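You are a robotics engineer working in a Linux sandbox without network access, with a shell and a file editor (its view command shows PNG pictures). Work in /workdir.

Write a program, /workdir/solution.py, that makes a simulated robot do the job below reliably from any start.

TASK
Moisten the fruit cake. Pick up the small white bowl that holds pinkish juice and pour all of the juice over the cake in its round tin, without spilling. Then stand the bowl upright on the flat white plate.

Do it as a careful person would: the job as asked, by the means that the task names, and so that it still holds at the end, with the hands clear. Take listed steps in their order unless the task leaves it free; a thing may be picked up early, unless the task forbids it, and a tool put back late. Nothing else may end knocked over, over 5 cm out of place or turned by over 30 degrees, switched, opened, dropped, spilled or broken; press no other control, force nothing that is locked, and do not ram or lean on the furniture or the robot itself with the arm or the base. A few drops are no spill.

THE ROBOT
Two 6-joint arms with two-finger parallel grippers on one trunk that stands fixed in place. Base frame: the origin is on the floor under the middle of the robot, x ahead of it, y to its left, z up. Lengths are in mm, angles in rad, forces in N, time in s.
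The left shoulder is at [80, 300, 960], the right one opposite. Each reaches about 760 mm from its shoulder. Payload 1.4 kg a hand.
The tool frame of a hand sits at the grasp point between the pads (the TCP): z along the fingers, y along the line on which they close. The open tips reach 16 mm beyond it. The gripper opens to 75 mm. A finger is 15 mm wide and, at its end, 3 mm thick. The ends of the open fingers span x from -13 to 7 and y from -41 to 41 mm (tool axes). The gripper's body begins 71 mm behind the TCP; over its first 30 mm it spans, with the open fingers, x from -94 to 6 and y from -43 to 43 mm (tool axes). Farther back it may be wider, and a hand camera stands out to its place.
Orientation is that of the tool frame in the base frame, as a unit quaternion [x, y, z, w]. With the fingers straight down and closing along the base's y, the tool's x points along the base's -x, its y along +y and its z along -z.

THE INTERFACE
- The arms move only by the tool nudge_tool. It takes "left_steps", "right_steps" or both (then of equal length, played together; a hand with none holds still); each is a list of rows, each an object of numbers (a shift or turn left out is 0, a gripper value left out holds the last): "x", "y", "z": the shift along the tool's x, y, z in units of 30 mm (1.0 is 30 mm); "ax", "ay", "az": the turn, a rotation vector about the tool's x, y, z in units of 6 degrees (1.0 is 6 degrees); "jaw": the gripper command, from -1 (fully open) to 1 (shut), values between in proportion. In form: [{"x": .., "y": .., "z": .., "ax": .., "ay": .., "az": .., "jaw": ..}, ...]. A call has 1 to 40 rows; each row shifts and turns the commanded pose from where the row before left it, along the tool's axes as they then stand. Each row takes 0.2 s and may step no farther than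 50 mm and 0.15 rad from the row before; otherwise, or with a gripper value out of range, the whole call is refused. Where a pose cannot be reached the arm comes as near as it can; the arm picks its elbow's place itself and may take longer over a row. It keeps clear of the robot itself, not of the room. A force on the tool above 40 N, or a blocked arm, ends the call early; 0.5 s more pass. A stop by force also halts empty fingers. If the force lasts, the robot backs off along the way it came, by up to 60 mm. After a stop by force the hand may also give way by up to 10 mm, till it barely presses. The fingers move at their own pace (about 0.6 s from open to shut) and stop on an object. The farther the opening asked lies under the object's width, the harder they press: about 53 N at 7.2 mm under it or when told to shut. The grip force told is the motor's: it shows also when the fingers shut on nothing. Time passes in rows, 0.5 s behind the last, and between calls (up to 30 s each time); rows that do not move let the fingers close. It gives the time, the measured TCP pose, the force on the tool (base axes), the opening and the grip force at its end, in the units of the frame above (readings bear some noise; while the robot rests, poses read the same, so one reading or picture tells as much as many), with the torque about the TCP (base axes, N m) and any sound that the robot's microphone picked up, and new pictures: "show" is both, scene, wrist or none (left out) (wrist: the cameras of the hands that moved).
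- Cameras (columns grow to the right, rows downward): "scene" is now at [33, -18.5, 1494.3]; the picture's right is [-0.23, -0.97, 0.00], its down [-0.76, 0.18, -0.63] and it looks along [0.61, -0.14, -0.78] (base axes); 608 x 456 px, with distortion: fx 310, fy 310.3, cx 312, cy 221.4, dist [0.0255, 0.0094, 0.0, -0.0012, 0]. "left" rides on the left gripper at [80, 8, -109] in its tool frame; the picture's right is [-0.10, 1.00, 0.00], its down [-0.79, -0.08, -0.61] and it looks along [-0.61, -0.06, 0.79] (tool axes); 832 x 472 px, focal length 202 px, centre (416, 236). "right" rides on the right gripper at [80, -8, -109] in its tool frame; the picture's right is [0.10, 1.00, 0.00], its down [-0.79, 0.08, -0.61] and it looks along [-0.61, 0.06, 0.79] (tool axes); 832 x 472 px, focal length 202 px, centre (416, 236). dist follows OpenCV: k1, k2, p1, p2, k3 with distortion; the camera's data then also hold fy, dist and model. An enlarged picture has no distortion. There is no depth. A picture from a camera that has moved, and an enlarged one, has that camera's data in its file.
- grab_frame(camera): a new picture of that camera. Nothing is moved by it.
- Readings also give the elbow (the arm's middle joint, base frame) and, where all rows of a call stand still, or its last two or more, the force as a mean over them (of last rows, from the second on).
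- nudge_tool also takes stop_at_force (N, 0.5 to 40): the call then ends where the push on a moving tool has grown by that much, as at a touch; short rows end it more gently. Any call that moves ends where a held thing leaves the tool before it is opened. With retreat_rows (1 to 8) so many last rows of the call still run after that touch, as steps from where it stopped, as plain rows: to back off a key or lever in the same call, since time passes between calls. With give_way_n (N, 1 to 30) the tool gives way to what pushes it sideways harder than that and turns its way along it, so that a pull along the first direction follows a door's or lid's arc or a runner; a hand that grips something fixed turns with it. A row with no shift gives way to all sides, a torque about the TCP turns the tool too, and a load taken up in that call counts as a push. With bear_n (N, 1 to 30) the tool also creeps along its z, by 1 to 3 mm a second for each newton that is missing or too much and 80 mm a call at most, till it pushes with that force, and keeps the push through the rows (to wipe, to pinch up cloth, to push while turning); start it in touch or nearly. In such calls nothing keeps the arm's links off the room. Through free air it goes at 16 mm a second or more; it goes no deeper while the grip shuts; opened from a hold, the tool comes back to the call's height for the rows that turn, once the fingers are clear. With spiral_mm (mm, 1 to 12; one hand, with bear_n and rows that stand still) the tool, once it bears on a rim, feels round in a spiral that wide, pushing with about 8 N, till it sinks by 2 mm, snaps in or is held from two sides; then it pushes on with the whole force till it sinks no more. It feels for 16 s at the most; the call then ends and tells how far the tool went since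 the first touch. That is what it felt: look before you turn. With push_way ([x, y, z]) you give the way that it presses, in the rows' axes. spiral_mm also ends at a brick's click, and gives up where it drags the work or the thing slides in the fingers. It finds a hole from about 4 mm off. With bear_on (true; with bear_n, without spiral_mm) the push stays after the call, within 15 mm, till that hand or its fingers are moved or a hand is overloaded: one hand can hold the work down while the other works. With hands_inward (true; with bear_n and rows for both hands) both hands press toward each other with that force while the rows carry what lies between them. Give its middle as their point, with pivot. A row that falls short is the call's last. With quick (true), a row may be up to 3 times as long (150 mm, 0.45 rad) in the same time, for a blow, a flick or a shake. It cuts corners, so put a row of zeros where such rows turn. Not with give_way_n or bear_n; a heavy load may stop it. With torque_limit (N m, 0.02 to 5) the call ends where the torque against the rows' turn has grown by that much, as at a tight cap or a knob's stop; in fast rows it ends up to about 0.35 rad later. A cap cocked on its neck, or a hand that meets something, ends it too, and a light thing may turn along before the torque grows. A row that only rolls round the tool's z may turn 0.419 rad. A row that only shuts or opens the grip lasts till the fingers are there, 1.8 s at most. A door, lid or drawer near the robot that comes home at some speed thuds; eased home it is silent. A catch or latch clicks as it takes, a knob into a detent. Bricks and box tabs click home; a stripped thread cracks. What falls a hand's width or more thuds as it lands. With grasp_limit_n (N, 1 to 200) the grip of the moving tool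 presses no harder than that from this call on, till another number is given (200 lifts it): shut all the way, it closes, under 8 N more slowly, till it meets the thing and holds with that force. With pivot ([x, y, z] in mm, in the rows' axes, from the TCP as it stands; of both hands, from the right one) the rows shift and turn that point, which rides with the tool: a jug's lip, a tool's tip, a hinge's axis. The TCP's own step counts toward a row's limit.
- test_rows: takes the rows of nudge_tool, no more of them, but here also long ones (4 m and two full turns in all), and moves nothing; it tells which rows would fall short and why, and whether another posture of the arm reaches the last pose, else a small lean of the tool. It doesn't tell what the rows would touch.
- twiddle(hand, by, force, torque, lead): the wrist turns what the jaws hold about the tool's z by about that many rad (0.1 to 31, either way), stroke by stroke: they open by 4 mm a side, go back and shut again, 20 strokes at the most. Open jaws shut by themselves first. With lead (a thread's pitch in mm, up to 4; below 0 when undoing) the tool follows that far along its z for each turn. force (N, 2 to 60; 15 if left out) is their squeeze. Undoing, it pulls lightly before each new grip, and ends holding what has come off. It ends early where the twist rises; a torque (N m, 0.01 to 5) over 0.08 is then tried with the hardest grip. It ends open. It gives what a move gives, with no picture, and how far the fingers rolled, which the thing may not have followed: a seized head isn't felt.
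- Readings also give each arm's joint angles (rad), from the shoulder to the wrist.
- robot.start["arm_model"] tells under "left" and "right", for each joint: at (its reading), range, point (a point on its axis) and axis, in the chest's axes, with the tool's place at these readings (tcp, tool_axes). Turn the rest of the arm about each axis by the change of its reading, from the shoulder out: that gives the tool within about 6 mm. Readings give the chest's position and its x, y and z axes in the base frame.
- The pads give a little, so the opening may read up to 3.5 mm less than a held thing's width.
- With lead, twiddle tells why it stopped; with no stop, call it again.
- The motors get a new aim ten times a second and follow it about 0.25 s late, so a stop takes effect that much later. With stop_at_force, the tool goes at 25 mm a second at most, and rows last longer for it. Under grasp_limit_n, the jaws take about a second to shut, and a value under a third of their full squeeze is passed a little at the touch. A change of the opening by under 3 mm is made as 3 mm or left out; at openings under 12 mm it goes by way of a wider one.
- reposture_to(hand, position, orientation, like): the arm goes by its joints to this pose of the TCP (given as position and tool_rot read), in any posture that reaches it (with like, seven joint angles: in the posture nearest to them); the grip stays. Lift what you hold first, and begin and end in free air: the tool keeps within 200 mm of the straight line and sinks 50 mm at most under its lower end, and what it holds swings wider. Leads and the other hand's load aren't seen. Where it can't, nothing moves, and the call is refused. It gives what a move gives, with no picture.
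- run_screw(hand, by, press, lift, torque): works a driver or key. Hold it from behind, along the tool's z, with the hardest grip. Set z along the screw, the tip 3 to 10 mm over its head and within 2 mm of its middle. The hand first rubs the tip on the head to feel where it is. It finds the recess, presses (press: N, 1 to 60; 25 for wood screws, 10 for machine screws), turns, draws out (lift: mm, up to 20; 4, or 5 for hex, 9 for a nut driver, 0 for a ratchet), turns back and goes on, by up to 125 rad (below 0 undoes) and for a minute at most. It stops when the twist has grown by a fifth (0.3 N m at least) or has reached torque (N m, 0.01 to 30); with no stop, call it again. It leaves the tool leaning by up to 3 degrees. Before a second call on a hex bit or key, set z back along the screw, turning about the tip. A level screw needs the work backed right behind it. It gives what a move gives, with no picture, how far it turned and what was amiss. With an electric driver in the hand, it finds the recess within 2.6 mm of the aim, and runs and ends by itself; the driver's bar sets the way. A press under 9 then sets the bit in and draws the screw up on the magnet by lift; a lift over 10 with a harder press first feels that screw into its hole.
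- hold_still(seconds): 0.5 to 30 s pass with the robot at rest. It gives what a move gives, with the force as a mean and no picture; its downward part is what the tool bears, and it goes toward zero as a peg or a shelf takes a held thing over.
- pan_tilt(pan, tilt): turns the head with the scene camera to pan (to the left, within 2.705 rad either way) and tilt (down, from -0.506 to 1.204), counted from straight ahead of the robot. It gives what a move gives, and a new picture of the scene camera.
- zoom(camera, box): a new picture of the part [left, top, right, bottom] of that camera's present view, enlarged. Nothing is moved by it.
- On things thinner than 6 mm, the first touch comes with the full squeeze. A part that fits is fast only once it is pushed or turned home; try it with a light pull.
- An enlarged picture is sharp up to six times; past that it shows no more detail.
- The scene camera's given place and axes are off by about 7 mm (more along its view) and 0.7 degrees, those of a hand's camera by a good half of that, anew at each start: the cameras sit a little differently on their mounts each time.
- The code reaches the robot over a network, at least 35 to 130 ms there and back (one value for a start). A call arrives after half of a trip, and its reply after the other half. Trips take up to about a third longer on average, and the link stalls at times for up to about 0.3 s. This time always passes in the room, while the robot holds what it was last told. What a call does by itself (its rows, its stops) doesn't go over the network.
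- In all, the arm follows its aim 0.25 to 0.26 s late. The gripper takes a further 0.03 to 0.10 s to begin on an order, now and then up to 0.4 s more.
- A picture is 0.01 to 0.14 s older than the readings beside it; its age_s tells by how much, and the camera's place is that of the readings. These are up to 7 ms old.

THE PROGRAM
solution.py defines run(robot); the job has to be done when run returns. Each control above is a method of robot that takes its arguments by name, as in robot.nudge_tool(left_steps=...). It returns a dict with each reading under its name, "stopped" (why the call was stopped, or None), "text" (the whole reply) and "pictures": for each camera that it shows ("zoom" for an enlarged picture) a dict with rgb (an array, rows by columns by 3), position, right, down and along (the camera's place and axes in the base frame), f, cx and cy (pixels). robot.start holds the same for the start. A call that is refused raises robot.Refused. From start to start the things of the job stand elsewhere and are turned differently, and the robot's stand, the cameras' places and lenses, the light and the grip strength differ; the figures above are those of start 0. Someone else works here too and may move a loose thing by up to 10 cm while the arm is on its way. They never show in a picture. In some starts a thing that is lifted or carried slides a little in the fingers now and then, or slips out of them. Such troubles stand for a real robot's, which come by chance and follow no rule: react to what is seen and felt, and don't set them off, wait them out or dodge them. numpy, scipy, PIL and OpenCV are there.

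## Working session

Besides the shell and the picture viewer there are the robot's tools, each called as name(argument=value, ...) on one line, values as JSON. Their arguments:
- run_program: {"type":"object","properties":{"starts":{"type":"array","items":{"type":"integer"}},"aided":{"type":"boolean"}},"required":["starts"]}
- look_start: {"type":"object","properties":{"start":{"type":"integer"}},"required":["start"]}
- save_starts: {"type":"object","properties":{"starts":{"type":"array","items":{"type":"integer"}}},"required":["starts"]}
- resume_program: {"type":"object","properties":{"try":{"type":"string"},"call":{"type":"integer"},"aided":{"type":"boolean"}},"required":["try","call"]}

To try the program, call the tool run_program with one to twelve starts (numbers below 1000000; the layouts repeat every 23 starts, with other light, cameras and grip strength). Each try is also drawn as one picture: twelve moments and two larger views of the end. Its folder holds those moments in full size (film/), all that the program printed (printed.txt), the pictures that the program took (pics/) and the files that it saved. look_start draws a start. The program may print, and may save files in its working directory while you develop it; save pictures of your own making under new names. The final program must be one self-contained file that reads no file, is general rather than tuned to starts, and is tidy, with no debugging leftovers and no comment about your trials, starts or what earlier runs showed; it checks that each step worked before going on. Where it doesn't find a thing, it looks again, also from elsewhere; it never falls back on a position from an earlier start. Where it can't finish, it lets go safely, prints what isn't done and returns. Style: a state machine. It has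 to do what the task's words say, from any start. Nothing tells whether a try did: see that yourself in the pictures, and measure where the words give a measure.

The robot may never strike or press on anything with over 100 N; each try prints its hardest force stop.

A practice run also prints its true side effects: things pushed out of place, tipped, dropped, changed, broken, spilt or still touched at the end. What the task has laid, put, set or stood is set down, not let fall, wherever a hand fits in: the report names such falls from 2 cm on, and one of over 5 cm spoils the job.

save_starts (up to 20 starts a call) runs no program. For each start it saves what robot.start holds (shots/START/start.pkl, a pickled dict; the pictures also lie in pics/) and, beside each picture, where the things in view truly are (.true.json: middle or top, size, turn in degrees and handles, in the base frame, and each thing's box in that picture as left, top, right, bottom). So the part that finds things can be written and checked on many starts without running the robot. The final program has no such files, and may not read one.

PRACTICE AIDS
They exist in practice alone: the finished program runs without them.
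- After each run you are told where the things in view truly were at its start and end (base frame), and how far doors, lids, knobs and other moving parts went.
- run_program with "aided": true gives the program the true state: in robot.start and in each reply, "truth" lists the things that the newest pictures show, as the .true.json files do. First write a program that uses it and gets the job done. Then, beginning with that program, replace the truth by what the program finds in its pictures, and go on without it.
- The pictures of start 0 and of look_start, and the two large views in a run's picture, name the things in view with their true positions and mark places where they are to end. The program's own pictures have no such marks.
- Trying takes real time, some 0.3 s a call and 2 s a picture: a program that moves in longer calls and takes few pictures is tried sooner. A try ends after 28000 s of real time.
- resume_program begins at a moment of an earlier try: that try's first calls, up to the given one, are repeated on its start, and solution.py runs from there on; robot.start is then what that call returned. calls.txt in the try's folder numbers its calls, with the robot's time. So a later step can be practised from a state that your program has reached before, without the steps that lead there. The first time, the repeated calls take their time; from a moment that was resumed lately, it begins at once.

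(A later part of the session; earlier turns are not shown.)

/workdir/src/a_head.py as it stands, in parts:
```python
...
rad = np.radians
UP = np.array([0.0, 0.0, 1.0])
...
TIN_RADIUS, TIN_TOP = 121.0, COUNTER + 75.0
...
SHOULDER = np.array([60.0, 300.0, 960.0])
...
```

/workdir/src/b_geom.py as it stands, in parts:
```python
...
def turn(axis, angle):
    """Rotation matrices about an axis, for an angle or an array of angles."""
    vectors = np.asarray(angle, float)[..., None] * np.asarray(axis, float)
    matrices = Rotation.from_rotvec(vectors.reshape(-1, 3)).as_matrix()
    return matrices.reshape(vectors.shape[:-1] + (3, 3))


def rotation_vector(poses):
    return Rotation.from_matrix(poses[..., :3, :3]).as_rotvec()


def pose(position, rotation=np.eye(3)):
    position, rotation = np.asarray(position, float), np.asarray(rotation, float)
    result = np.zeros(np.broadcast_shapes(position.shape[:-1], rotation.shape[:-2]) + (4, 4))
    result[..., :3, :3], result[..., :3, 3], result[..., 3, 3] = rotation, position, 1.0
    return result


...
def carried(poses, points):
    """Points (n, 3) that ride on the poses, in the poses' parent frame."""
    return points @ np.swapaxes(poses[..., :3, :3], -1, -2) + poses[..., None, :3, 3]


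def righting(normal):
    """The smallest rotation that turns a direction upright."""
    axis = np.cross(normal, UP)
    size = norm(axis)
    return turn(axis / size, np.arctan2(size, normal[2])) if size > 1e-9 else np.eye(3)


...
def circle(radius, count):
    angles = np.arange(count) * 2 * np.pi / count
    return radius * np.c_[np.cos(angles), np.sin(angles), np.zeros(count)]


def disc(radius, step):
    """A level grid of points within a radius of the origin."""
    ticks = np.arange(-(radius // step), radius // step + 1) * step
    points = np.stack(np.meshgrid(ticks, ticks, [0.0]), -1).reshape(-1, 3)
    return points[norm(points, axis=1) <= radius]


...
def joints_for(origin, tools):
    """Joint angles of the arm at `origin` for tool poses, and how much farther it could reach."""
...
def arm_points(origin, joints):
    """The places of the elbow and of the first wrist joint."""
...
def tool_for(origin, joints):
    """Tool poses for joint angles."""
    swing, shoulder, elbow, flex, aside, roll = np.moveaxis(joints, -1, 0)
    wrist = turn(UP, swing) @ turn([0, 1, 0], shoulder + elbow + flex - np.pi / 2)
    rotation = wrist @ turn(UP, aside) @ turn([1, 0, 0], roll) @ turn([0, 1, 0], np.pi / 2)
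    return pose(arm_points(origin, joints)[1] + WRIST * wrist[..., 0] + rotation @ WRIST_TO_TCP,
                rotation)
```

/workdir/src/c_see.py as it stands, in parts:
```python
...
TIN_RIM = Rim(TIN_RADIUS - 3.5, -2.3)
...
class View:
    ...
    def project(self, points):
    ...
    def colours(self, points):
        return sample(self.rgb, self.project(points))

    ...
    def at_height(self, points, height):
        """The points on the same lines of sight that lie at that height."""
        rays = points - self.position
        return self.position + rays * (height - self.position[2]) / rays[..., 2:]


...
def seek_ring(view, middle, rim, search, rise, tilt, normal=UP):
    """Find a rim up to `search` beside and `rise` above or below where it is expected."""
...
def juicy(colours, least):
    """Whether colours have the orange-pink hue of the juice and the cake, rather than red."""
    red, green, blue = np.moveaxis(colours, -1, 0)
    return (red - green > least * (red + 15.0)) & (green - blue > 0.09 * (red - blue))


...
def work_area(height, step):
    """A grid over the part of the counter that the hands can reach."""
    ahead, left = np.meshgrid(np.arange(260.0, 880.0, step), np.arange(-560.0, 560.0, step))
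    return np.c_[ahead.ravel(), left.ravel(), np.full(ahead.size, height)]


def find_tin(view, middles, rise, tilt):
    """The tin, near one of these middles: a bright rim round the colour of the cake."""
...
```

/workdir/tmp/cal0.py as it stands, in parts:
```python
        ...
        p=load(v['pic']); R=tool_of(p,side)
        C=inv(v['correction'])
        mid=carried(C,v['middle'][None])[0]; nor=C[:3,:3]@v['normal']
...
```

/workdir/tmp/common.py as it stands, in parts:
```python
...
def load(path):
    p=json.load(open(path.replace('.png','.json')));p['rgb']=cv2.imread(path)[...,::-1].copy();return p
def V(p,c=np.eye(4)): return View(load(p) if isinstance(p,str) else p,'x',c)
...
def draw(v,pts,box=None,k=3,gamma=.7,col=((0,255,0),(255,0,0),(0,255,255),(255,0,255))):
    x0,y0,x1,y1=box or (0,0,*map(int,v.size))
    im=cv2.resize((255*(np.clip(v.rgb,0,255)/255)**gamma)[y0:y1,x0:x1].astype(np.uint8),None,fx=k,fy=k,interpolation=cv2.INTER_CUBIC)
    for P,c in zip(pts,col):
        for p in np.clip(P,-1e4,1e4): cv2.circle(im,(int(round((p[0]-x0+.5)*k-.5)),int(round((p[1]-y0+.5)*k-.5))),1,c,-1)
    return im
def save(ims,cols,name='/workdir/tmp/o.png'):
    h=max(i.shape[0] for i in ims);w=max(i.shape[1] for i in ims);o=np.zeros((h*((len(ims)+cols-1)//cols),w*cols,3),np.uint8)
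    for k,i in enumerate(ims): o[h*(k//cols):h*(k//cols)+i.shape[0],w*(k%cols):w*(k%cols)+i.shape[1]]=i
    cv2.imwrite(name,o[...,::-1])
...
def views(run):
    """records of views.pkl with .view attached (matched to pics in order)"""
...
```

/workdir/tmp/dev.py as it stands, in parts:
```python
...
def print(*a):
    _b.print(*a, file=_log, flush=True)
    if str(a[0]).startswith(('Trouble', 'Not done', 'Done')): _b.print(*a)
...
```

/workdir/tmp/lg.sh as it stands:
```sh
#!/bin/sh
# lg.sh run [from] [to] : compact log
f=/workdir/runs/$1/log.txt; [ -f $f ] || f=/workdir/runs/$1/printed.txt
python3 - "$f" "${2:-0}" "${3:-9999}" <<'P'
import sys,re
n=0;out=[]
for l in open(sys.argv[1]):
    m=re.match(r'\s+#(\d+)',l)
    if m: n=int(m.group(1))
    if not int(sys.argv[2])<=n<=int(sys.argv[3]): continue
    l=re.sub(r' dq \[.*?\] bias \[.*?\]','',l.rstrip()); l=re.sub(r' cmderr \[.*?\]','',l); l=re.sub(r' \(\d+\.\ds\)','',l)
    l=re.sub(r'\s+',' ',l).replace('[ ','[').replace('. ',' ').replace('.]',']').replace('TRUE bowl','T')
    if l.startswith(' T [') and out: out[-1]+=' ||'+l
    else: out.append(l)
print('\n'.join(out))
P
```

```bash
cd /workdir && cat > tmp/cal1.py <<'E'
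exec(open('/workdir/tmp/common.py').read())
D=pickle.load(open('/workdir/tmp/obs.pkl','rb'))
G=[]
for run,obs in D.items():
    for side in (1,-1):
        o=[x for x in obs if x['side']==side]
        if len(o)>=4: G.append((run,side,o))
def torques(origin,q,load):
    def energy(q):
        e,w=arm_points(origin,q);T=tool_for(origin,q)
        return 0.7*e[2]+0.8*w[2]+0.9*carried(T,np.array([[-35.,0,-110]]))[0,2]+0.2*load*T[2,3]
    return np.array([(energy(q+1e-4*e)-energy(q-1e-4*e))/2e-4 for e in np.eye(6)])*9.81e-3
for run,side,o in G:
    origin=SHOULDER*[1,side,1]
    for x in o:
        x['q']=joints_for(origin,x['R'])[0]; x['tau']=torques(origin,x['q'],x['load'])
        x['base']=inv(tool_for(origin,x['q']))@x['R']
def resid(side,x,dq,cam):
    origin=SHOULDER*[1,side,1]
    T=tool_for(origin,x['q']+dq)@pose(cam[:3],turn(cam[3:],1.0))
    m=carried(T,x['mid'][None])[0];n=T[:3,:3]@x['nor']
    return np.r_[m-x['true'],np.degrees(n[:2])]
SIG={52:np.array([1.5,1.5,1.5,.6,.6]),98:np.array([2.5,2.5,2.5,.8,.8]),118:np.array([4,4,4,1.5,1.5])}
def fit(mode):
    def unpack(p,k): return p[:6],p[6:12],p[12:18],p[18+13*k:18+13*k+13]
    def res_run(p,k,raw=False):
        c,b,cm,r=unpack(p,k);run,side,o=G[k];out=[]
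        for x in o:
            dq=r[:6]*rad(1.5)*('j' in mode)-c*rad(1)*x['tau']*(1+0.3*r[12])*('c' in mode)-b*rad(1)*np.tanh(x['tau']/0.1)*('b' in mode)
            cam=r[6:12]*np.r_[4,4,4,rad([.4,.4,.4])]*(6 if 't' in mode else 1)+cm*np.r_[1,side,1,rad([side,1,side])]
            e=resid(side,x,dq,cam); out.append(e if raw else e/SIG[int(round(x['r']))])
        return np.array(out) if raw else np.r_[np.concatenate(out),r]
    f=lambda p:np.concatenate([res_run(p,k) for k in range(len(G))]+[p[:12]/3,p[12:18]/2])
    n=18+13*len(G);p=np.zeros(n)
    rows=[5*len(o)+13 for _,_,o in G];S=np.zeros((sum(rows)+18,n),bool);S[:,:18]=1;a=0
    for k,r in enumerate(rows): S[a:a+r,18+13*k:31+13*k]=1;a+=r
    r=least_squares(f,p,jac_sparsity=S,loss='soft_l1',f_scale=2,max_nfev=25);p=r.x
    E=np.concatenate([res_run(p,k,True) for k in range(len(G))]);R=np.array([int(round(x['r'])) for _,_,o in G for x in o])
    print(mode,'cost %.0f'%r.cost,'c',np.round(p[:6],2).tolist(),'b',np.round(p[6:12],2).tolist(),'cam',np.round(p[12:18],2).tolist())
    for q in (52,98,118): print('   ',q,'rms',np.sqrt((E[R==q]**2).mean(0)),'mean',E[R==q].mean(0))
    P=p[18:].reshape(-1,13);print('    joint sd deg',1.5*P[:,:6].std(0),'mean',1.5*P[:,:6].mean(0),'cam',P[:,6:].std(0))
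    return p
for m in sys.argv[1:]: p=fit(m)
for k,(run,side,o) in enumerate(G): print(run,side,1.5*p[18+13*k:24+13*k],4*p[24+13*k:27+13*k],o[0]['mount'])
E
time python3 tmp/cal1.py t j jc jcb
```

```text
t cost 659 c [-0.0, 0.0, 0.0, 0.0, 0.0, 0.0] b [0.0, 0.0, 0.0, 0.0, 0.0, 0.0] cam [0.31, -0.02, 0.14, -0.98, 0.15, 0.33]
    52 rms [4.9 4.3 2.3 0.5 1.1] mean [-0.9 -0.2 -0.3  0.2  0.2]
    98 rms [1.6 5.1 4.6 0.7 1.8] mean [-0.2  0.7  1.2 -0.3 -0.3]
    118 rms [18.  11.2  8.7  2.3  1.7] mean [ 6.1  1.  -6.3 -0.1  0.2]
    joint sd deg [0. 0. 0. 0. 0. 0.] mean [0. 0. 0. 0. 0. 0.] cam [0.4 0.2 0.3 0.7 1.2 1.  0. ]
j cost 549 c [0.0, 0.0, 0.0, 0.0, 0.0, 0.0] b [0.0, 0.0, 0.0, 0.0, 0.0, 0.0] cam [-2.21, -1.99, -1.54, -0.07, -0.9, 1.07]
    52 rms [3.9 1.4 2.6 0.4 0.6] mean [-0.2 -0.2  0.4  0.3  0.1]
    98 rms [1.5 4.4 3.9 0.7 1.4] mean [-0.2  1.1  0.9 -0.3 -0.4]
    118 rms [18.6  8.7  6.9  2.1  2. ] mean [ 7.   1.1 -4.4 -0.3  0.2]
    joint sd deg [0.9 1.  0.7 1.6 1.5 2.2] mean [ 0.1  0.6  0.2  0.1 -0.6  0.4] cam [0.9 1.1 1.2 0.7 1.3 0.3 0. ]
jc cost 539 c [0.0, 0.01, 0.01, 1.02, 0.79, 0.49] b [0.0, 0.0, 0.0, 0.0, 0.0, 0.0] cam [-1.91, -1.88, -0.4, -0.04, -1.19, 1.15]
    52 rms [3.9 1.4 2.6 0.4 0.6] mean [ 0.  -0.2  0.6  0.2  0.1]
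    98 rms [1.8 4.2 3.7 0.6 1.3] mean [-0.9  0.5  0.1 -0.1 -0.3]
    118 rms [18.4  8.6  7.2  2.2  2. ] mean [ 6.6  1.2 -4.8 -0.2  0.2]
    joint sd deg [0.9 0.9 0.8 1.6 1.5 2.2] mean [ 0.1  0.5 -0.1 -0.4 -0.5  0.4] cam [0.9 1.1 1.3 0.7 1.2 0.3 0.3]
jcb cost 535 c [0.0, -0.03, 0.0, 1.24, -1.17, 0.52] b [0.0, 1.14, -0.38, -0.46, 0.47, -0.26] cam [-1.88, -1.78, -1.85, -0.02, -1.3, 1.12]
    52 rms [4.  1.3 2.6 0.4 0.6] mean [ 0.  -0.1  0.5  0.2  0.1]
    98 rms [1.7 4.2 3.7 0.6 1.3] mean [-0.9  0.4  0.1 -0.1 -0.3]
    118 rms [18.6  8.3  6.8  2.2  2. ] mean [ 6.9  0.9 -4.3 -0.2  0.2]
    joint sd deg [0.9 0.9 0.7 1.5 1.6 2.1] mean [ 0.1  0.  -0.  -0.1 -0.5  0.4] cam [0.8 1.1 1.3 0.7 1.2 0.3 0.4]
009_start0 -1 [-0.7  0.5  0.7  1.   0.4  2.3] [-3.3  1.4  5.9] [-0.2  1.5  4.5]
009_start1 -1 [-0.5  0.5 -0.1  0.9 -0.7  1.5] [ 1.2 -2.4  2.2] [0.6 0.3 0.9]
009_start2 1 [ 0.1 -0.  -1.2 -0.2  0.6 -1.3] [ 0.8  1.  -1.5] [-5.5  3.4  0.8]
009_start3 -1 [ 1.  -0.4  0.1 -0.4 -1.7 -0.5] [ 2.4 -3.  -6.1] [ 0.7 -0.9 -2.6]
009_start4 -1 [-2.1  2.1 -0.4  2.9  1.  -1.7] [-6.2 -1.3 -0. ] [-3.2  2.1 -1.7]
009_start5 -1 [-0.4 -0.1  0.9  1.4 -1.7 -0.2] [ 0.8  0.5 -2.7] [ 4.7  1.2 -5.3]
010_start10 -1 [ 0.2 -0.8 -0.  -0.4 -0.8 -1.6] [ 8.6 -0.1 -1.6] [ 0.   0.5 -0.9]
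010_start11 -1 [-0.7  0.2  0.4  0.2 -0.6  1.8] [-2.1 -0.7  2.9] [-6.4 -1.5  0.9]
010_start12 1 [-0.2  0.6 -0.3 -0.3  1.2  0.4] [-4.3  2.6  6. ] [-6.4 -0.4  8.7]
010_start12 -1 [ 0.9 -0.5  0.2 -2.5 -0.7 -0.4] [ -1.8   1.2 -16.2] [-7.5  0.5 -2.3]
010_start13 -1 [ 0.3 -0.1  0.2 -0.2 -1.6 -0.3] [-0.9  0.3 -0.5] [ 0.5 -1.1  1.1]
010_start14 1 [ 1.9 -1.8  1.2 -3.3 -4.6  4.7] [ 0.1 -6.8 -4.2] [-2.2 -0.6 -1.6]
010_start15 1 [ 1.4  1.1 -0.8  0.8 -3.2 -1.3] [-1.5 -0.2  4.5] [-4.6 -2.8  7.5]
010_start15 -1 [-0.4 -1.4 -1.8 -1.4 -0.2  3. ] [ 5.4 16.  -2.3] [-5.5  1.1  2.8]
010_start16 -1 [ 1.5 -0.3 -0.6 -0.5 -1.6  2.7] [ 2.  -2.3 -2.7] [-8.7  3.5  1.4]
010_start6 1 [ 0.8 -0.2  0.3 -0.2  0.1  0.4] [-1.6  1.5 -0.8] [-2.3  4.3 -0.4]
010_start7 -1 [-0.2 -0.5  1.2  1.   0.  -2. ] [-1.  -0.6  3.6] [ 1.  -0.3  0.9]
010_start8 1 [-0.3  1.9 -0.1  1.9  2.6  1.8] [-1.1 -5.8  3.5] [ 0.  -1.2  1.4]
010_start8 -1 [-0.2  0.2 -0.5  0.6 -0.4  2.9] [-4.2  3.   1.3] [-8.8  3.9  0.4]
010_start9 -1 [-0.1 -0.3  0.4 -2.3  0.9 -4.4] [ 1.2 -2.5 -7.7] [-4.   0.8  1.8]
real	0m31.154s
user	0m31.175s
sys	0m0.097s
```

```bash
cd /workdir && cat >> tmp/cal1.py <<'E'
if os.environ.get('LIST'):
    c,b,cm=p[:6],p[6:12],p[12:18]
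    for k,(run,side,o) in enumerate(G):
        r=p[18+13*k:31+13*k]
        for x in o:
            dq=r[:6]*rad(1.5)-c*rad(1)*x['tau']*(1+0.3*r[12]);cam=r[6:12]*np.r_[4,4,4,rad([.4,.4,.4])]+cm*np.r_[1,side,1,rad([side,1,side])]
            e=resid(side,x,dq,cam)
            if np.abs(e/SIG[int(round(x['r']))]).max()>2.5: print(run,side,x['n'],int(x['r']),e,'sup',x['sup'],'raw',resid(side,x,np.zeros(6),np.zeros(6)))
E
LIST=1 python3 tmp/cal1.py jc | tail -n +26
```

```text
009_start1 -1 42 97 [-1.6 -9.   6.1  0.   1.6] sup 0.93 raw [-1.6 -0.1 21.8 -1.5  0.1]
009_start2 1 25 117 [  2.5   3.3 -25.6  -0.4   1. ] sup 0.83 raw [  1.4   4.1 -29.1  -0.1  -0.1]
009_start2 1 43 97 [-1.2  1.9  2.8 -0.1 -2. ] sup 0.91 raw [-4.4  2.9 -2.8  1.  -2.6]
009_start3 -1 26 117 [ 20.2  -5.8 -13.   -2.5  -1.7] sup 0.91 raw [ 20.3  -7.  -23.   -1.3  -4.1]
010_start10 -1 25 117 [26.5  6.7 -1.5  2.8 -0.3] sup 0.85 raw [32.8  7.9  5.3  4.5 -3. ]
010_start10 -1 27 117 [11.1 -0.3 -3.   0.3 -1.5] sup 0.93 raw [17.9  0.2  4.4  1.4 -4.5]
010_start12 -1 13 52 [0.2 2.1 0.7 0.5 1.7] sup 0.97 raw [  7.5  -6.4 -17.4   4.2   0.9]
010_start12 -1 27 52 [ 4.  -1.4  1.   0.6  0.1] sup 1.0 raw [ 12.   -9.9 -17.3   4.3   1.1]
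010_start12 -1 54 97 [-0.1 -7.4  0.2  0.5  0.1] sup 0.96 raw [  5.8 -14.3 -19.5   3.5   2. ]
010_start12 -1 58 97 [  2.2  16.2 -17.8   0.   -4.7] sup 0.93 raw [ 10.5  11.4 -34.6   2.9  -2.8]
010_start12 -1 64 97 [ 0.4 -7.2  0.4  0.5 -0. ] sup 0.89 raw [  6.3 -14.1 -19.5   3.5   1.8]
010_start14 1 10 52 [ 8.7 -0.9 -2.1  0.3 -0.2] sup 1.0 raw [ -1.4  10.1 -32.3   6.9  -1.1]
010_start14 1 16 52 [-14.   -0.2  12.2   1.5   0.7] sup 0.88 raw [-19.8  -1.7  -9.3   6.7   2.7]
010_start14 1 22 52 [14.9  6.6 -1.9  0.6 -3.1] sup 1.0 raw [  2.5  11.1 -29.4   5.9  -1.2]
010_start14 1 41 52 [-14.2  -2.8  11.6   1.2   0.8] sup 0.84 raw [-20.4  -3.8 -10.2   6.2   2.8]
010_start15 -1 59 117 [18.6 20.6 -7.1  0.5  3.8] sup 0.83 raw [ 24.4   9.2 -23.3   4.1   7.1]
010_start15 -1 62 117 [ 8.1 20.3 -9.5 -2.   3. ] sup 0.83 raw [ 16.7  13.7 -24.    1.1   6.2]
010_start16 -1 23 117 [28.7 -8.  -8.5  3.2  0.2] sup 0.8 raw [ 27.2 -20.1 -13.8   5.9   0.3]
010_start6 1 40 97 [ 2.3 -1.6 -3.5 -2.3 -0.8] sup 0.93 raw [ 3.9 -8.4 -0.4 -2.6  0.2]
010_start7 -1 25 117 [17.1  7.5 -3.9  2.3 -0.5] sup 0.98 raw [24.5  9.2 10.3  1.2 -2.1]
010_start7 -1 27 117 [-40.5 -20.1 -10.3  -7.5  -7.5] sup 0.8 raw [-35.4 -19.3   0.3  -7.8  -8.3]
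010_start8 1 76 97 [-1.5  2.8  7.6 -2.2  5.1] sup 0.82 raw [ 1.3 -4.6 30.9 -5.8 10. ]
010_start9 -1 37 117 [20.1 -0.4 -3.7  0.9 -0.7] sup 0.9 raw [24.8  9.4  1.5  4.5 -4.8]
010_start9 -1 42 117 [41.7 12.4 -5.2  2.8  0.4] sup 0.91 raw [46.3 20.7 -1.6  6.6 -3.7]
010_start9 -1 44 117 [-10.9   2.9  -0.5  -1.4   1.6] sup 1.0 raw [-4.1 13.5  7.1  1.3 -2.7]
010_start9 -1 47 117 [39.5  8.5 -3.2  3.   0.1] sup 0.83 raw [44.3 15.  -1.8  6.8 -4. ]
010_start9 -1 50 117 [-11.4   3.7   0.4  -0.9   1.7] sup 1.0 raw [-4.3 14.1  8.2  1.7 -2.7]
```

```bash
cd /workdir && cat > tmp/rings.py <<'E'
exec(open('/workdir/tmp/common.py').read())
ims=[]
for a in sys.argv[1:]:
    run,n=a.split(':');vs,pics=views(run)
    for v in vs:
        if v['kind']=='ring' and v['n']==int(n):
            w=V(v['pic'],v['correction'])
            im=draw(w,[w.project(v['middle']+circle(v['radius'],120)@righting(v['normal'])),w.project(v['guess']+circle(v['radius'],40))],None,k=1)
            im=cv2.resize(im,(624,int(624*im.shape[0]/im.shape[1])),interpolation=cv2.INTER_AREA)
            cv2.putText(im,a,(5,20),0,.6,(255,255,0),2); ims.append(im)
save(ims,3)
E
python3 tmp/rings.py 009_start2:25 009_start3:26 010_start9:42 010_start9:44 010_start16:23 010_start12:58 010_start8:76 010_start14:10 010_start14:16
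```

```text
(no output)
```

View /workdir/tmp/o.png

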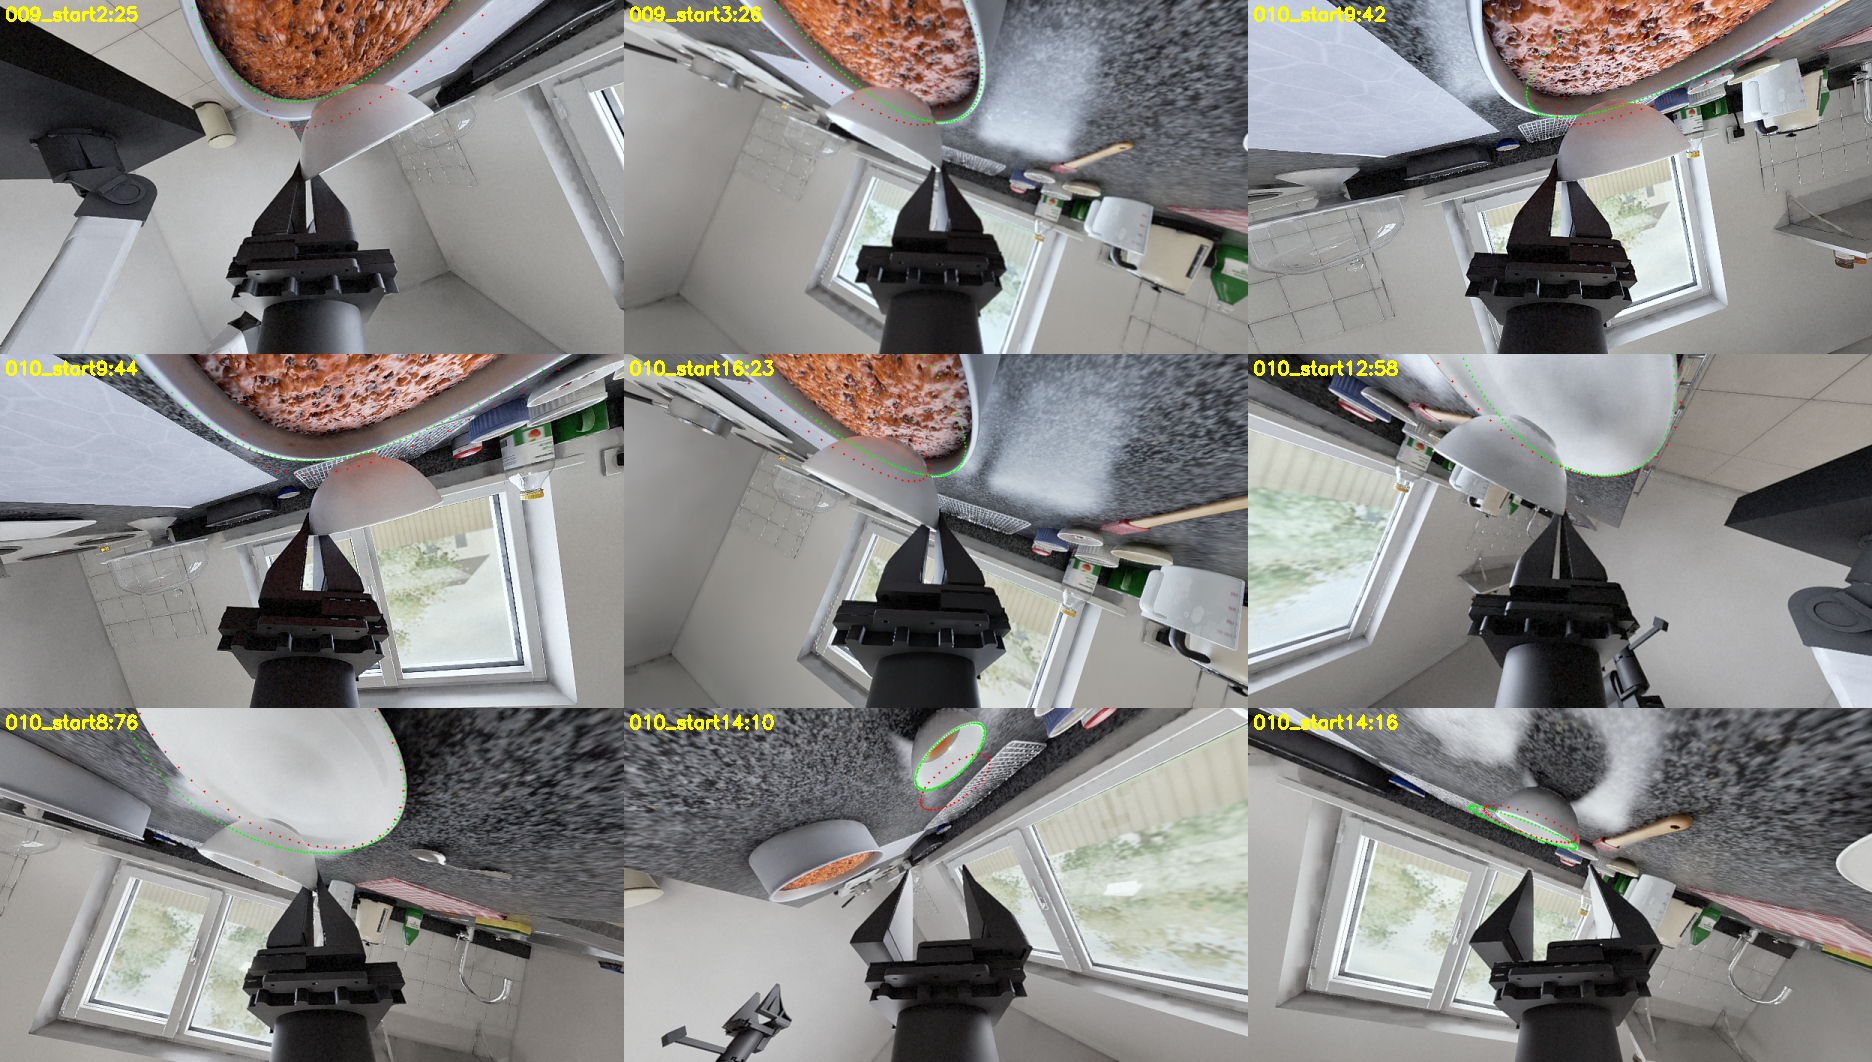

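```bash
cd /workdir && tmp/lg.sh 010_start12 8 30 | cut -c1-140; echo; for i in 8 15; do tmp/lg.sh 010_start$i 8 200 | grep "==\|best_plan\|Trouble" | tr '\n' ' ' | sed 's/== //g'; echo; done; grep -l "TRUE MOVED" runs/010*/log.txt
```

```text
 #8 zoom {'camera': 'scene', 'box': [235, 144, 337, 220]} t=None
 seek_ring: R52 [655.8 67.5 947.1] off [4.1 -0.3 -4.7] tilt [0.8 -0.4] sup 1.00
 juice_share: 0.297 wall 1.00
== approach
 best_plan: right finger -1.0 lean 57 skew 0 yaw 145 pours True cost 1.49
 #9 r 23r t=25.8 at [560.4 45.4 1053.8] spare 41 w 44.1 F 12
 #10 r 1r t=26.6 at [559.9 46.2 1053.5] spare 41 w 44.1 F 7
 seek_ring: R52 [665.4 57.5 933 ] off [10.1 -9.9 -14.5] tilt [3.9 1.3] sup 1.00
 error [-3 2.5 -10 ] [2.3 -3.1 -1.5]
 best_plan: right finger 1.0 lean 54 skew 0 yaw 265 pours True cost 4.11
== take
 #11 r 29r t=33.5 at [633.5 4.5 1002.9] spare 12 w 44.1 F 6
 #12 r 2r t=34.5 at [637 5.1 994.4] spare 11 w 44.1 F 8
 #13 r 1r t=35.2 at [637 5.1 994.5] spare 11 w 44.1 F 7
 seek_ring: R52 [670 49.1 945 ] off [4.5 -8.4 -2.5] tilt [1.9 3.6] sup 0.97
 error [-2 -0.9 -10.9] [-0.4 -4.6 1.1]
 #14 r 17r t=39.7 at [654.5 -0.9 917.3] spare 0 w 44.1 F 6 || T [660 60 927] tilt 7
 #15 r 2r t=40.7 at [656.8 -0.2 921.3] spare 0 w 44.1 F 7
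 #16 r 4r t=42.0 at [656.6 -0.5 920.5] spare 0 w 44.1 F 7
 #17 r 2r t=43.0 at [657 -0.6 920.8] spare 0 w 44.1 F 9
 #18 r 4r t=44.7 at [657 -1.2 920.4] spare 0 w 43.7 F 12 || T [659 60 927] tilt 6
Trouble in take: the hand did not get to the bowl's wall
== recover
== survey
 #19 r 15r t=48.3 at [603.3 -28.7 1007 ] spare 0 w 44.1 F 3 || T [645 46 925] tilt 0
 #20 r 22r t=53.3 at [261.5 -556.7 1165.5] spare 186 w 74.9 F 2
 #21 pan_tilt {'pan': 0.0, 'tilt': 0.85} t=54.3
 seek_ring: R118 [601.9 -192 971.7] off [-18.1 8 -3.3] tilt [-0.2 -0.3] sup 1.00
 find_plate: [442.6 131.5 920 ]
 #22 zoom {'camera': 'scene', 'box': [240, 148, 343, 225]} t=None
 seek_ring: R52 [649.1 41.8 947.1] off [4.2 -0.6 -5 ] tilt [0.8 -0.4] sup 1.00
 juice_share: 0.305 wall 1.00
== approach
 best_plan: right finger -1.0 lean 57 skew 0 yaw 140 pours True cost 1.91
 #23 r 23r t=62.5 at [555.4 28.8 1056 ] spare 36 w 44.1 F 9
 #24 r 1r t=63.3 at [555.3 28.9 1056.1] spare 35 w 44.1 F 7
 seek_ring: R52 [646.3 46.3 945.8] off [-2.4 4.5 -1.7] tilt [2 -2.7] sup 1.00
 error [-4.1 5.2 -10.6] [1.2 -3.8 -1.7]
 best_plan: right finger -1.0 lean 57 skew 0 yaw 140 pours True cost 2.03
== take
 #25 r 9r t=66.1 at [586.9 61.6 999.4] spare 19 w 44.1 F 7
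 #26 r 2r t=67.1 at [590.4 63 998.2] spare 18 w 44.1 F 9
 #27 r 1r t=67.9 at [590.4 63.1 998.4] spare 18 w 44.1 F 8
 seek_ring: R52 [650.7 43 948.1] off [4.4 -3.3 0.6] tilt [0.3 -0.3] sup 1.00
 error [-3.4 5.9 -10 ] [1.4 -3.8 -2.1]
 #28 r 10r t=71.0 at [614.6 74.3 938.9] spare 13 w 44.1 F 8
 #29 r 6r t=73.2 at [615.3 74.4 940.4] spare 13 w 5.7 F 4 || T [649 49 925] tilt 1 | est [652.4 43.4 927.6] tilt 0
 #30 r 1r t=73.9 at [615.3 74.3 940.4] spare 13 w 5.7 F 5 || T [649 49 925] tilt 1 | est [652.4 43.3 927.6] tilt 0
 fit_held_bowl: slide [0.4 -1.9 -5.6] [-1.7 5.9 1 ] sup 0.67
== lift

approach  best_plan: right finger 1.0 lean 50 skew 0 yaw 265 pours True cost 0.84  best_plan: right finger 1.0 lean 50 skew 0 yaw 265 pours True cost 0.84 take lift carry_to_cake pour inspect carry_to_plate set_down let_go survey approach  best_plan: left finger -1.0 lean 46 skew 0 yaw 65 pours False cost 1.30  best_plan: left finger -1.0 lean 46 skew 0 yaw 65 pours False cost 1.33 take lift carry_to_plate set_down let_go survey 
approach  best_plan: left finger 1.0 lean 54 skew 0 yaw 220 pours False cost 5.05  best_plan: left finger 1.0 lean 50 skew 0 yaw 220 pours False cost 5.01 take lift carry_to_counter set_down let_go survey approach  best_plan: right finger -1.0 lean 54 skew 0 yaw 145 pours True cost 4.20  best_plan: right finger -1.0 lean 50 skew 0 yaw 145 pours True cost 4.29 take lift carry_to_cake carry_to_cake pour inspect carry_to_plate carry_to_counter set_down let_go survey approach  best_plan: left finger -1.0 lean 46 skew 0 yaw 90 pours False cost 0.69  best_plan: left finger -1.0 lean 46 skew 0 yaw 90 pours False cost 0.69 take lift carry_to_plate set_down let_go survey 
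```

```bash
cd /workdir && cat > tmp/t20.py <<'E'
exec(open('/workdir/tmp/common.py').read())
ims=[]
for d in sorted(glob.glob('/workdir/runs/009_*')+glob.glob('/workdir/runs/010_*')):
    if d.endswith(('14','17','t9')): continue
    sc=[p for p in sorted(glob.glob(d+'/pics/*_scene.png')) if '000_' not in p]
    v0=V(sc[0]); t0=v0.at_height(find_tin(v0,work_area(TIN_TOP,12.),0.,.02).middle,TIN_TOP)
    best=max(sc[1:],key=lambda p:-np.mean(juicy(V(p).colours(t0+disc(100,5)-25*UP),.14)))
    v=V(best); r=find_tin(v,t0+disc(130,13),0.,.02)
    r2=seek_ring(v,t0,TIN_RIM,110.,0.,.01)
    print(d[-11:],r and (v.at_height(r.middle,TIN_TOP)-t0,round(r.support,2)),v.at_height(r2.middle,TIN_TOP)-t0,round(r2.support,2))
    c=v.project(t0).astype(int);x0=min(c[0]-100,408);y0=c[1]-90
    ims.append(draw(v,[v.project(r2.middle+circle(118,40))],(x0,y0,x0+200,y0+160),k=2)[:,:])
save(ims[:15],5)
E
python3 tmp/t20.py
```

```text
/009_start0 (array([ 0.1, -0.1,  0. ]), np.float64(0.94)) [ 0.2 -0.1  0. ] 0.94
/009_start1 (array([ 0.5, -1.5,  0. ]), np.float64(0.67)) [ 0.4 -1.7  0. ] 0.68
/009_start2 None [1.  0.2 0. ] 0.51
/009_start3 (array([-35.6,  28.8,   0. ]), np.float64(0.61)) [ 0.9 -0.4  0. ] 0.57
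/009_start4 (array([ 6.3, -4.2,  0. ]), np.float64(0.75)) [ 5.4 -3.9  0. ] 0.72
/009_start5 (array([-7.8,  5.5,  0. ]), np.float64(0.84)) [-4.7  3.4  0. ] 0.75
010_start10 (array([ 0.1, -0.3,  0. ]), np.float64(0.91)) [ 0.1 -0.3  0. ] 0.91
010_start11 (array([-5. ,  6.3,  0. ]), np.float64(0.88)) [ 0.  -0.1  0. ] 0.88
010_start12 (array([ 2.5, -2.3,  0. ]), np.float64(0.68)) [ 2.4 -2.1  0. ] 0.67
010_start13 (array([-1.6,  1.8,  0. ]), np.float64(0.87)) [-1.5  2.   0. ] 0.85
010_start15 (array([ 2.6, -0.6,  0. ]), np.float64(0.7)) [0.1 0.3 0. ] 0.72
010_start16 (array([-94.7,  28. ,   0. ]), np.float64(0.64)) [-108.7    6.5    0. ] 0.66
/010_start6 None [-0.1 -0.2  0. ] 0.46
/010_start7 (array([ 0.3, -0.2,  0. ]), np.float64(0.87)) [ 0.3 -0.1  0. ] 0.87
/010_start8 (array([-0.1, -0.2,  0. ]), np.float64(0.87)) [-0.1 -0.2  0. ] 0.87
```

View /workdir/tmp/o.png

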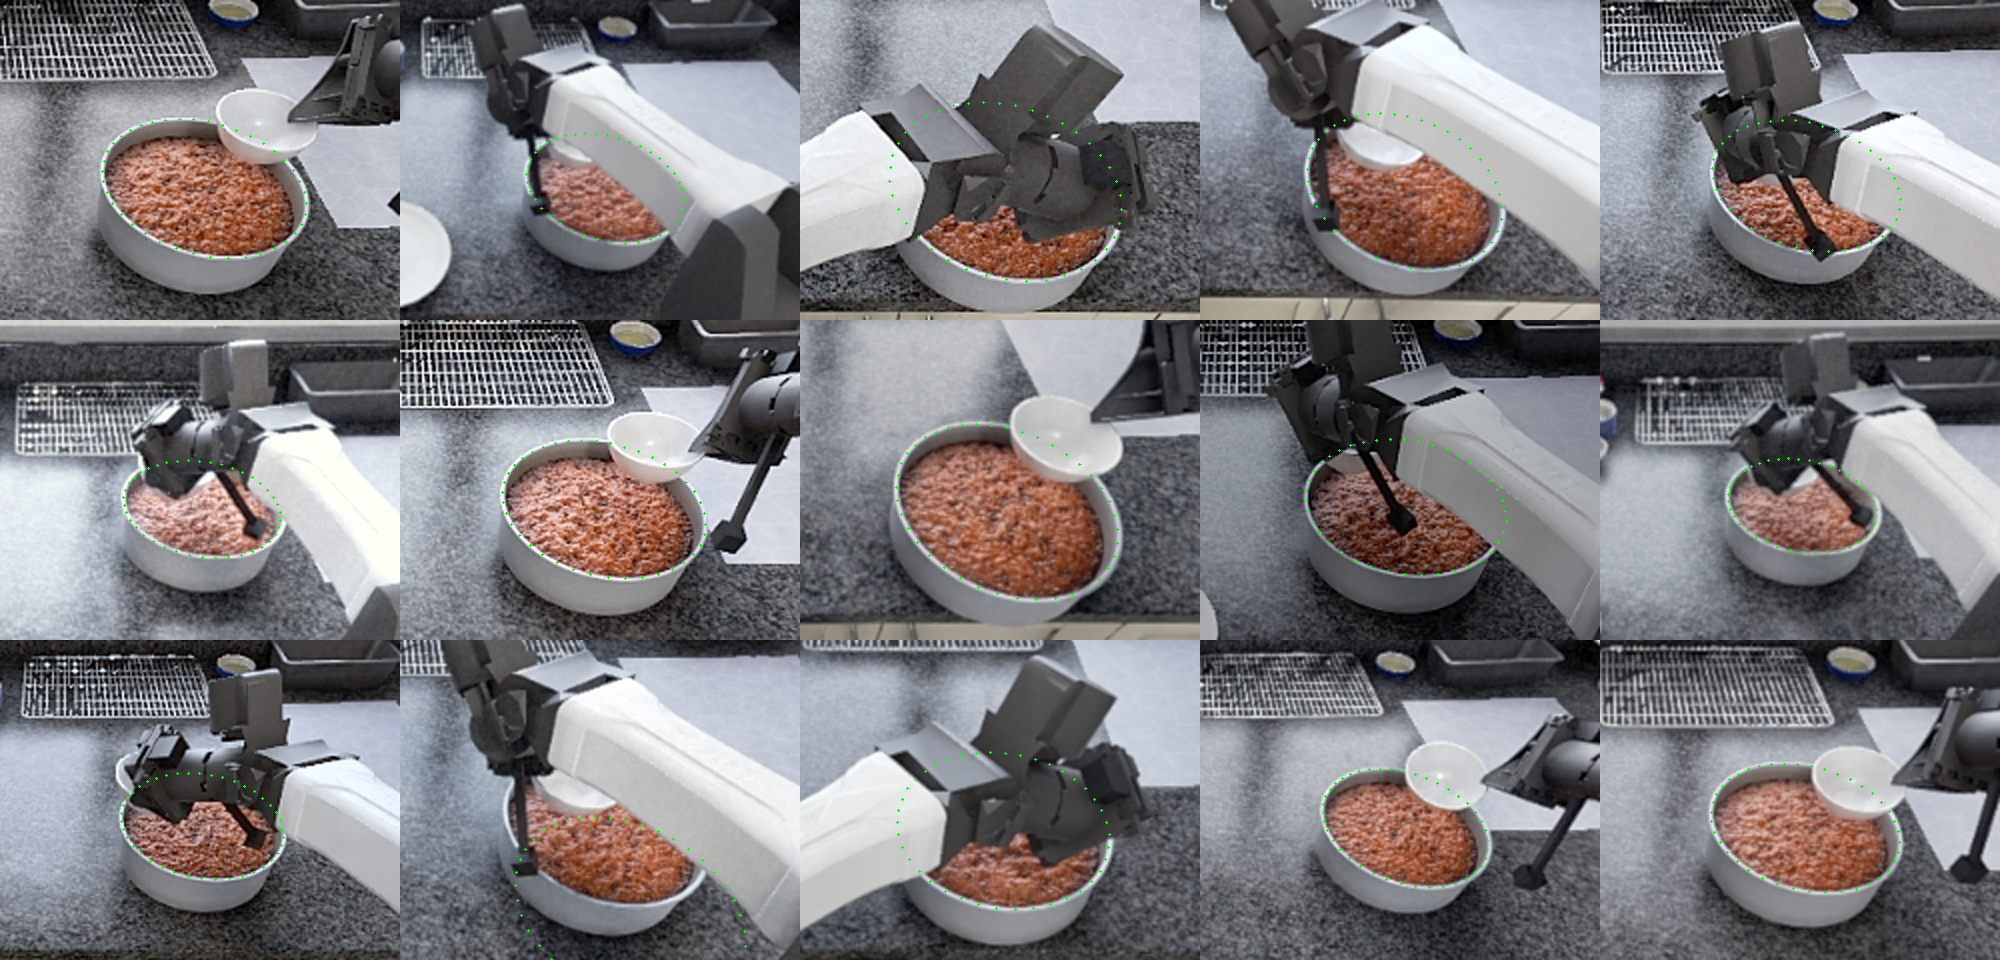

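```bash
cd /workdir && for r in 009_start3 009_start5 010_start6 010_start8 010_start11 010_start13 010_start9; do echo -n "$r: "; tmp/lg.sh $r | python3 -c "
import sys,re
last=None
for l in sys.stdin:
    m=re.search(r'#(\d+).* w ([\d.]+) F.*T \[(.*?)\] tilt (\d+) \| est \[(.*?)\] tilt (\d+)',l)
    if m and m.group(2)!=last:
        print(f'w{m.group(2)} tilt {m.group(4)}/{m.group(6)} dz {float(m.group(3).split()[2])-float(m.group(5).split()[2]):.0f};',end=' ');last=m.group(2)
print()"; done
grep "^    #\(1[789]\|2[1-9]\) l" runs/010_start14/log.txt | cut -c1-130
cat > tmp/cal2.py <<'E'
exec(open('/workdir/tmp/common.py').read())
D=pickle.load(open('/workdir/tmp/obs.pkl','rb'))
SD=rad([1,1,1,1.6,1.6,2.2])
def seen(side,x,dq,tool=None):
    origin=SHOULDER*[1,side,1];q=joints_for(origin,x['R'])[0]
    T=tool_for(origin,q+dq[:6])@pose(dq[6:9])
    if tool is not None: T=T@tool
    return carried(T,(x['mid']+x['mount']*MM)[None])[0],T[:3,:3]@x['nor']
for MM,MS in ((1,2.),(0,4.)):
  E={'joint':[],'tool':[]}
  for run,obs in D.items():
    for side in (1,-1):
        o=[x for x in obs if x['side']==side and x['r']<110 and x['sup']>=0.97]
        for k in range(1,len(o)):
            if norm(rotation_vector(inv(o[k-1]['R'])@o[k]['R']))<rad(15): continue
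            def f(p):
                r=[p[:6]/SD,p[6:9]/MS,p[9:]/10]
                for x in o[:k]:
                    m,n=seen(side,x,p);r+=[(m-x['true']-np.r_[p[9:],0])/[3,3,2],n[:2]/rad(.5)]
                return np.concatenate(r)
            p=least_squares(f,np.zeros(11),x_scale=np.r_[SD,[4]*5]).x
            m,n=seen(side,o[k],p);a=np.r_[m-o[k]['true']-np.r_[p[9:],0],np.degrees(n[:2])]
            m0,n0=seen(side,o[k-1],np.zeros(9));R=o[k-1]['R']
            err=inv(R)@pose(np.r_[m0[:2],o[k-1]['true'][2]],righting(n0))@pose(-m0)@R
            m,n=seen(side,o[k],np.zeros(9),err);b=np.r_[m-o[k]['true']-np.r_[m0[:2]-o[k-1]['true'][:2],0],np.degrees(n[:2])]
            E['joint'].append(a);E['tool'].append(b)
            if MM: print(run,o[k]['n'],int(o[k]['r']),'%.0f'%np.degrees(norm(rotation_vector(inv(o[k-1]['R'])@o[k]['R']))),a,b)
  for k in E: print(MM,k,np.sqrt((np.array(E[k])**2).mean(0)))
E
python3 tmp/cal2.py
```

```text
009_start3: w5.4 tilt 2/1 dz -1; w5.0 tilt 5/3 dz -4; w3.8 tilt 1/1 dz -13; w3.7 tilt 56/53 dz -2; w2.9 tilt 5/1 dz -4; w2.4 tilt 13/16 dz -3; w2.3 tilt 7/2 dz -9; w2.4 tilt 5/4 dz -7; 
009_start5: w5.9 tilt 2/1 dz -2; w5.6 tilt 6/3 dz -4; w5.2 tilt 30/28 dz -3; w4.9 tilt 5/1 dz -8; w4.5 tilt 3/1 dz 1; 
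010_start6: w5.6 tilt 1/0 dz 0; w5.4 tilt 99/99 dz -9; w4.7 tilt 3/1 dz -2; 
010_start8: w5.2 tilt 1/0 dz 1; w5.1 tilt 4/3 dz 0; w4.2 tilt 2/1 dz -6; w3.8 tilt 54/52 dz -8; w3.6 tilt 31/26 dz -6; w3.4 tilt 9/0 dz -12; w3.3 tilt 12/0 dz -11; w5.0 tilt 3/1 dz 0; w4.6 tilt 3/1 dz -3; w4.3 tilt 8/0 dz -6; 
010_start11: w4.8 tilt 2/1 dz -2; w4.4 tilt 4/1 dz -9; w4.0 tilt 3/3 dz -4; w3.6 tilt 100/99 dz -10; w3.2 tilt 1/1 dz 4; w2.8 tilt 5/1 dz -8; 
010_start13: w5.2 tilt 2/1 dz -2; w4.4 tilt 8/3 dz -1; w4.1 tilt 3/0 dz -0; w3.7 tilt 7/1 dz -3; w3.3 tilt 12/0 dz -3; 
010_start9: w5.7 tilt 0/0 dz 1; w5.0 tilt 5/4 dz -4; w4.8 tilt 3/1 dz -3; w4.6 tilt 6/1 dz -2; w4.2 tilt 9/1 dz -6; 
    #17 l 10r t=41.0 at [ 662.    87.5 1038. ] cmderr [ 2.  -0.8 18.7] dq [ 0.  -1.  -0.9 -0.6 -0.2  0.3] bias [0. 0. 0. 0. 0. 0.]
    #18 l 22r t=46.4 at [ 263.1  547.4 1150.9] cmderr [  0.9   0.2 -25. ] dq [-0.2  0.4  3.3 -0.7  0.3 -0.5] bias [0. 0. 0. 0. 0. 
    #21 l 21r t=54.8 at [ 627.5   81.6 1066. ] cmderr [-0.6  7.2 13.8] dq [ 0.3 -0.8 -1.4  1.4  0.8  2. ] bias [0. 0. 0. 0. 0. 0.]
    #22 l  1r t=55.6 at [ 627.5   81.5 1065.9] cmderr [-0.6  7.1 13.7] dq [ 0.3 -0.8 -1.4  1.4  0.8  2. ] bias [0. 0. 0. 0. 0. 0.]
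    #23 l 33r t=63.6 at [ 682.    88.2 1009.2] cmderr [ 1.7  8.6 11.7] dq [ 0.5  2.7 -8.6  6.8  0.7  1.7] bias [0. 0. 0. 0. 0. 0.]
    #24 l  6r t=65.6 at [ 681.4   80.2 1012.5] cmderr [ 2.9  7.8 10.6] dq [ 0.4  0.9 -4.3  3.8  1.   2.2] bias [-0.4 -2.5  5.2 -5.
    #25 l  4r t=67.0 at [ 681.3   79.9 1007.4] cmderr [ 4.2  7.3 19.5] dq [ 0.3  0.4 -4.6  3.6  1.2  2.1] bias [-0.4 -1.   4.3 -3.
    #26 l  2r t=68.0 at [680.8  79.3 993.9] cmderr [ 4.5  6.2 15.2] dq [ 0.3  1.3 -5.7  4.3  1.   2. ] bias [-0.3 -0.4  4.6 -3.6 -
    #27 l  1r t=68.8 at [681.2  80.1 993.1] cmderr [ 4.9  7.  14.4] dq [ 0.4  1.3 -5.5  4.1  0.9  2.1] bias [-0.3 -0.4  4.6 -3.6 -
    #28 l 12r t=71.4 at [ 668.7   87.8 1020.9] cmderr [13.3 -0.6  0. ] dq [ 0.   2.7 -3.6 -1.5  0.8  1.5] bias [0. 0. 0. 0. 0. 0.]
    #29 l  8r t=73.6 at [ 648.    94.8 1036.8] cmderr [ 2.4 -0.6 18. ] dq [-0.  -2.3  1.9 -2.1  0.1  0.1] bias [0. 0. 0. 0. 0. 0.]
009_start0 36 97 20 [ 1.   2.7  2.2 -0.1 -0.7] [-2.1  4.4  3.3 -0.1 -0.7]
009_start3 38 97 26 [-2.   2.   3.1 -0.2 -0.9] [-2.8  0.   3.4 -0.3 -1.3]
009_start4 36 97 20 [ 1.4  4.4  3.9 -0.7 -1.3] [-3.7  3.3  4.6 -0.8 -0.9]
009_start5 39 97 35 [-3.2  3.1  4.1 -0.3 -0.6] [-5.9  1.   4.2 -1.  -0.3]
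010_start10 40 97 35 [-2.1  4.   2.7  0.1 -0.8] [-3.2  3.2  3.3 -0.2 -1.3]
010_start11 34 97 17 [-1.4  5.2  3.5  0.6 -0.6] [-4.7  5.1  4.5  0.5 -0.8]
010_start12 13 52 72 [ 3.8 -5.7 -0.1  1.3  0.5] [ 4.5 -8.3 -2.5  1.9  3.6]
010_start12 24 52 68 [-0.   1.2  0.6  0.4  0.2] [-10.3  13.8  -5.3   2.9  -1.5]
010_start13 35 97 20 [-0.5  1.8  2.9 -0.2 -0.7] [-0.9  0.1  3.3 -0.6 -0.7]
010_start14 22 52 76 [ 2.5  0.4  1.1  1.2 -0.7] [ 0.8 21.1 -5.2  3.6 -6.4]
010_start14 35 52 85 [ 0.8  0.3  0.6  0.5 -0.3] [-21.6 -14.5  -9.9   7.1   3.2]
010_start15 93 52 63 [ 5.   2.3 -1.5 -1.  -0.9] [ 2.7 -5.8  0.3 -2.2  0.3]
010_start16 41 97 21 [-1.   1.9  3.  -0.2 -0.5] [-1.8  2.4  3.2 -0.5 -0.7]
010_start7 51 97 24 [-1.8  7.3  3.1  0.6 -1.3] [-4.8  9.6  4.9  0.5 -1.5]
010_start8 37 97 40 [-1.2  3.6  3.2 -0.2 -0.9] [-1.8  5.6  2.7 -0.2 -1.1]
010_start9 13 52 81 [ 4.6 -4.5  1.8  1.   0. ] [15.1 -6.3  6.1  3.8  1.4]
1 joint [2.5 3.7 2.6 0.7 0.8]
1 tool [7.7 8.6 4.6 2.5 2.2]
0 joint [2.1 3.3 2.7 0.6 0.8]
0 tool [7.7 8.4 4.9 2.5 2.2]
```

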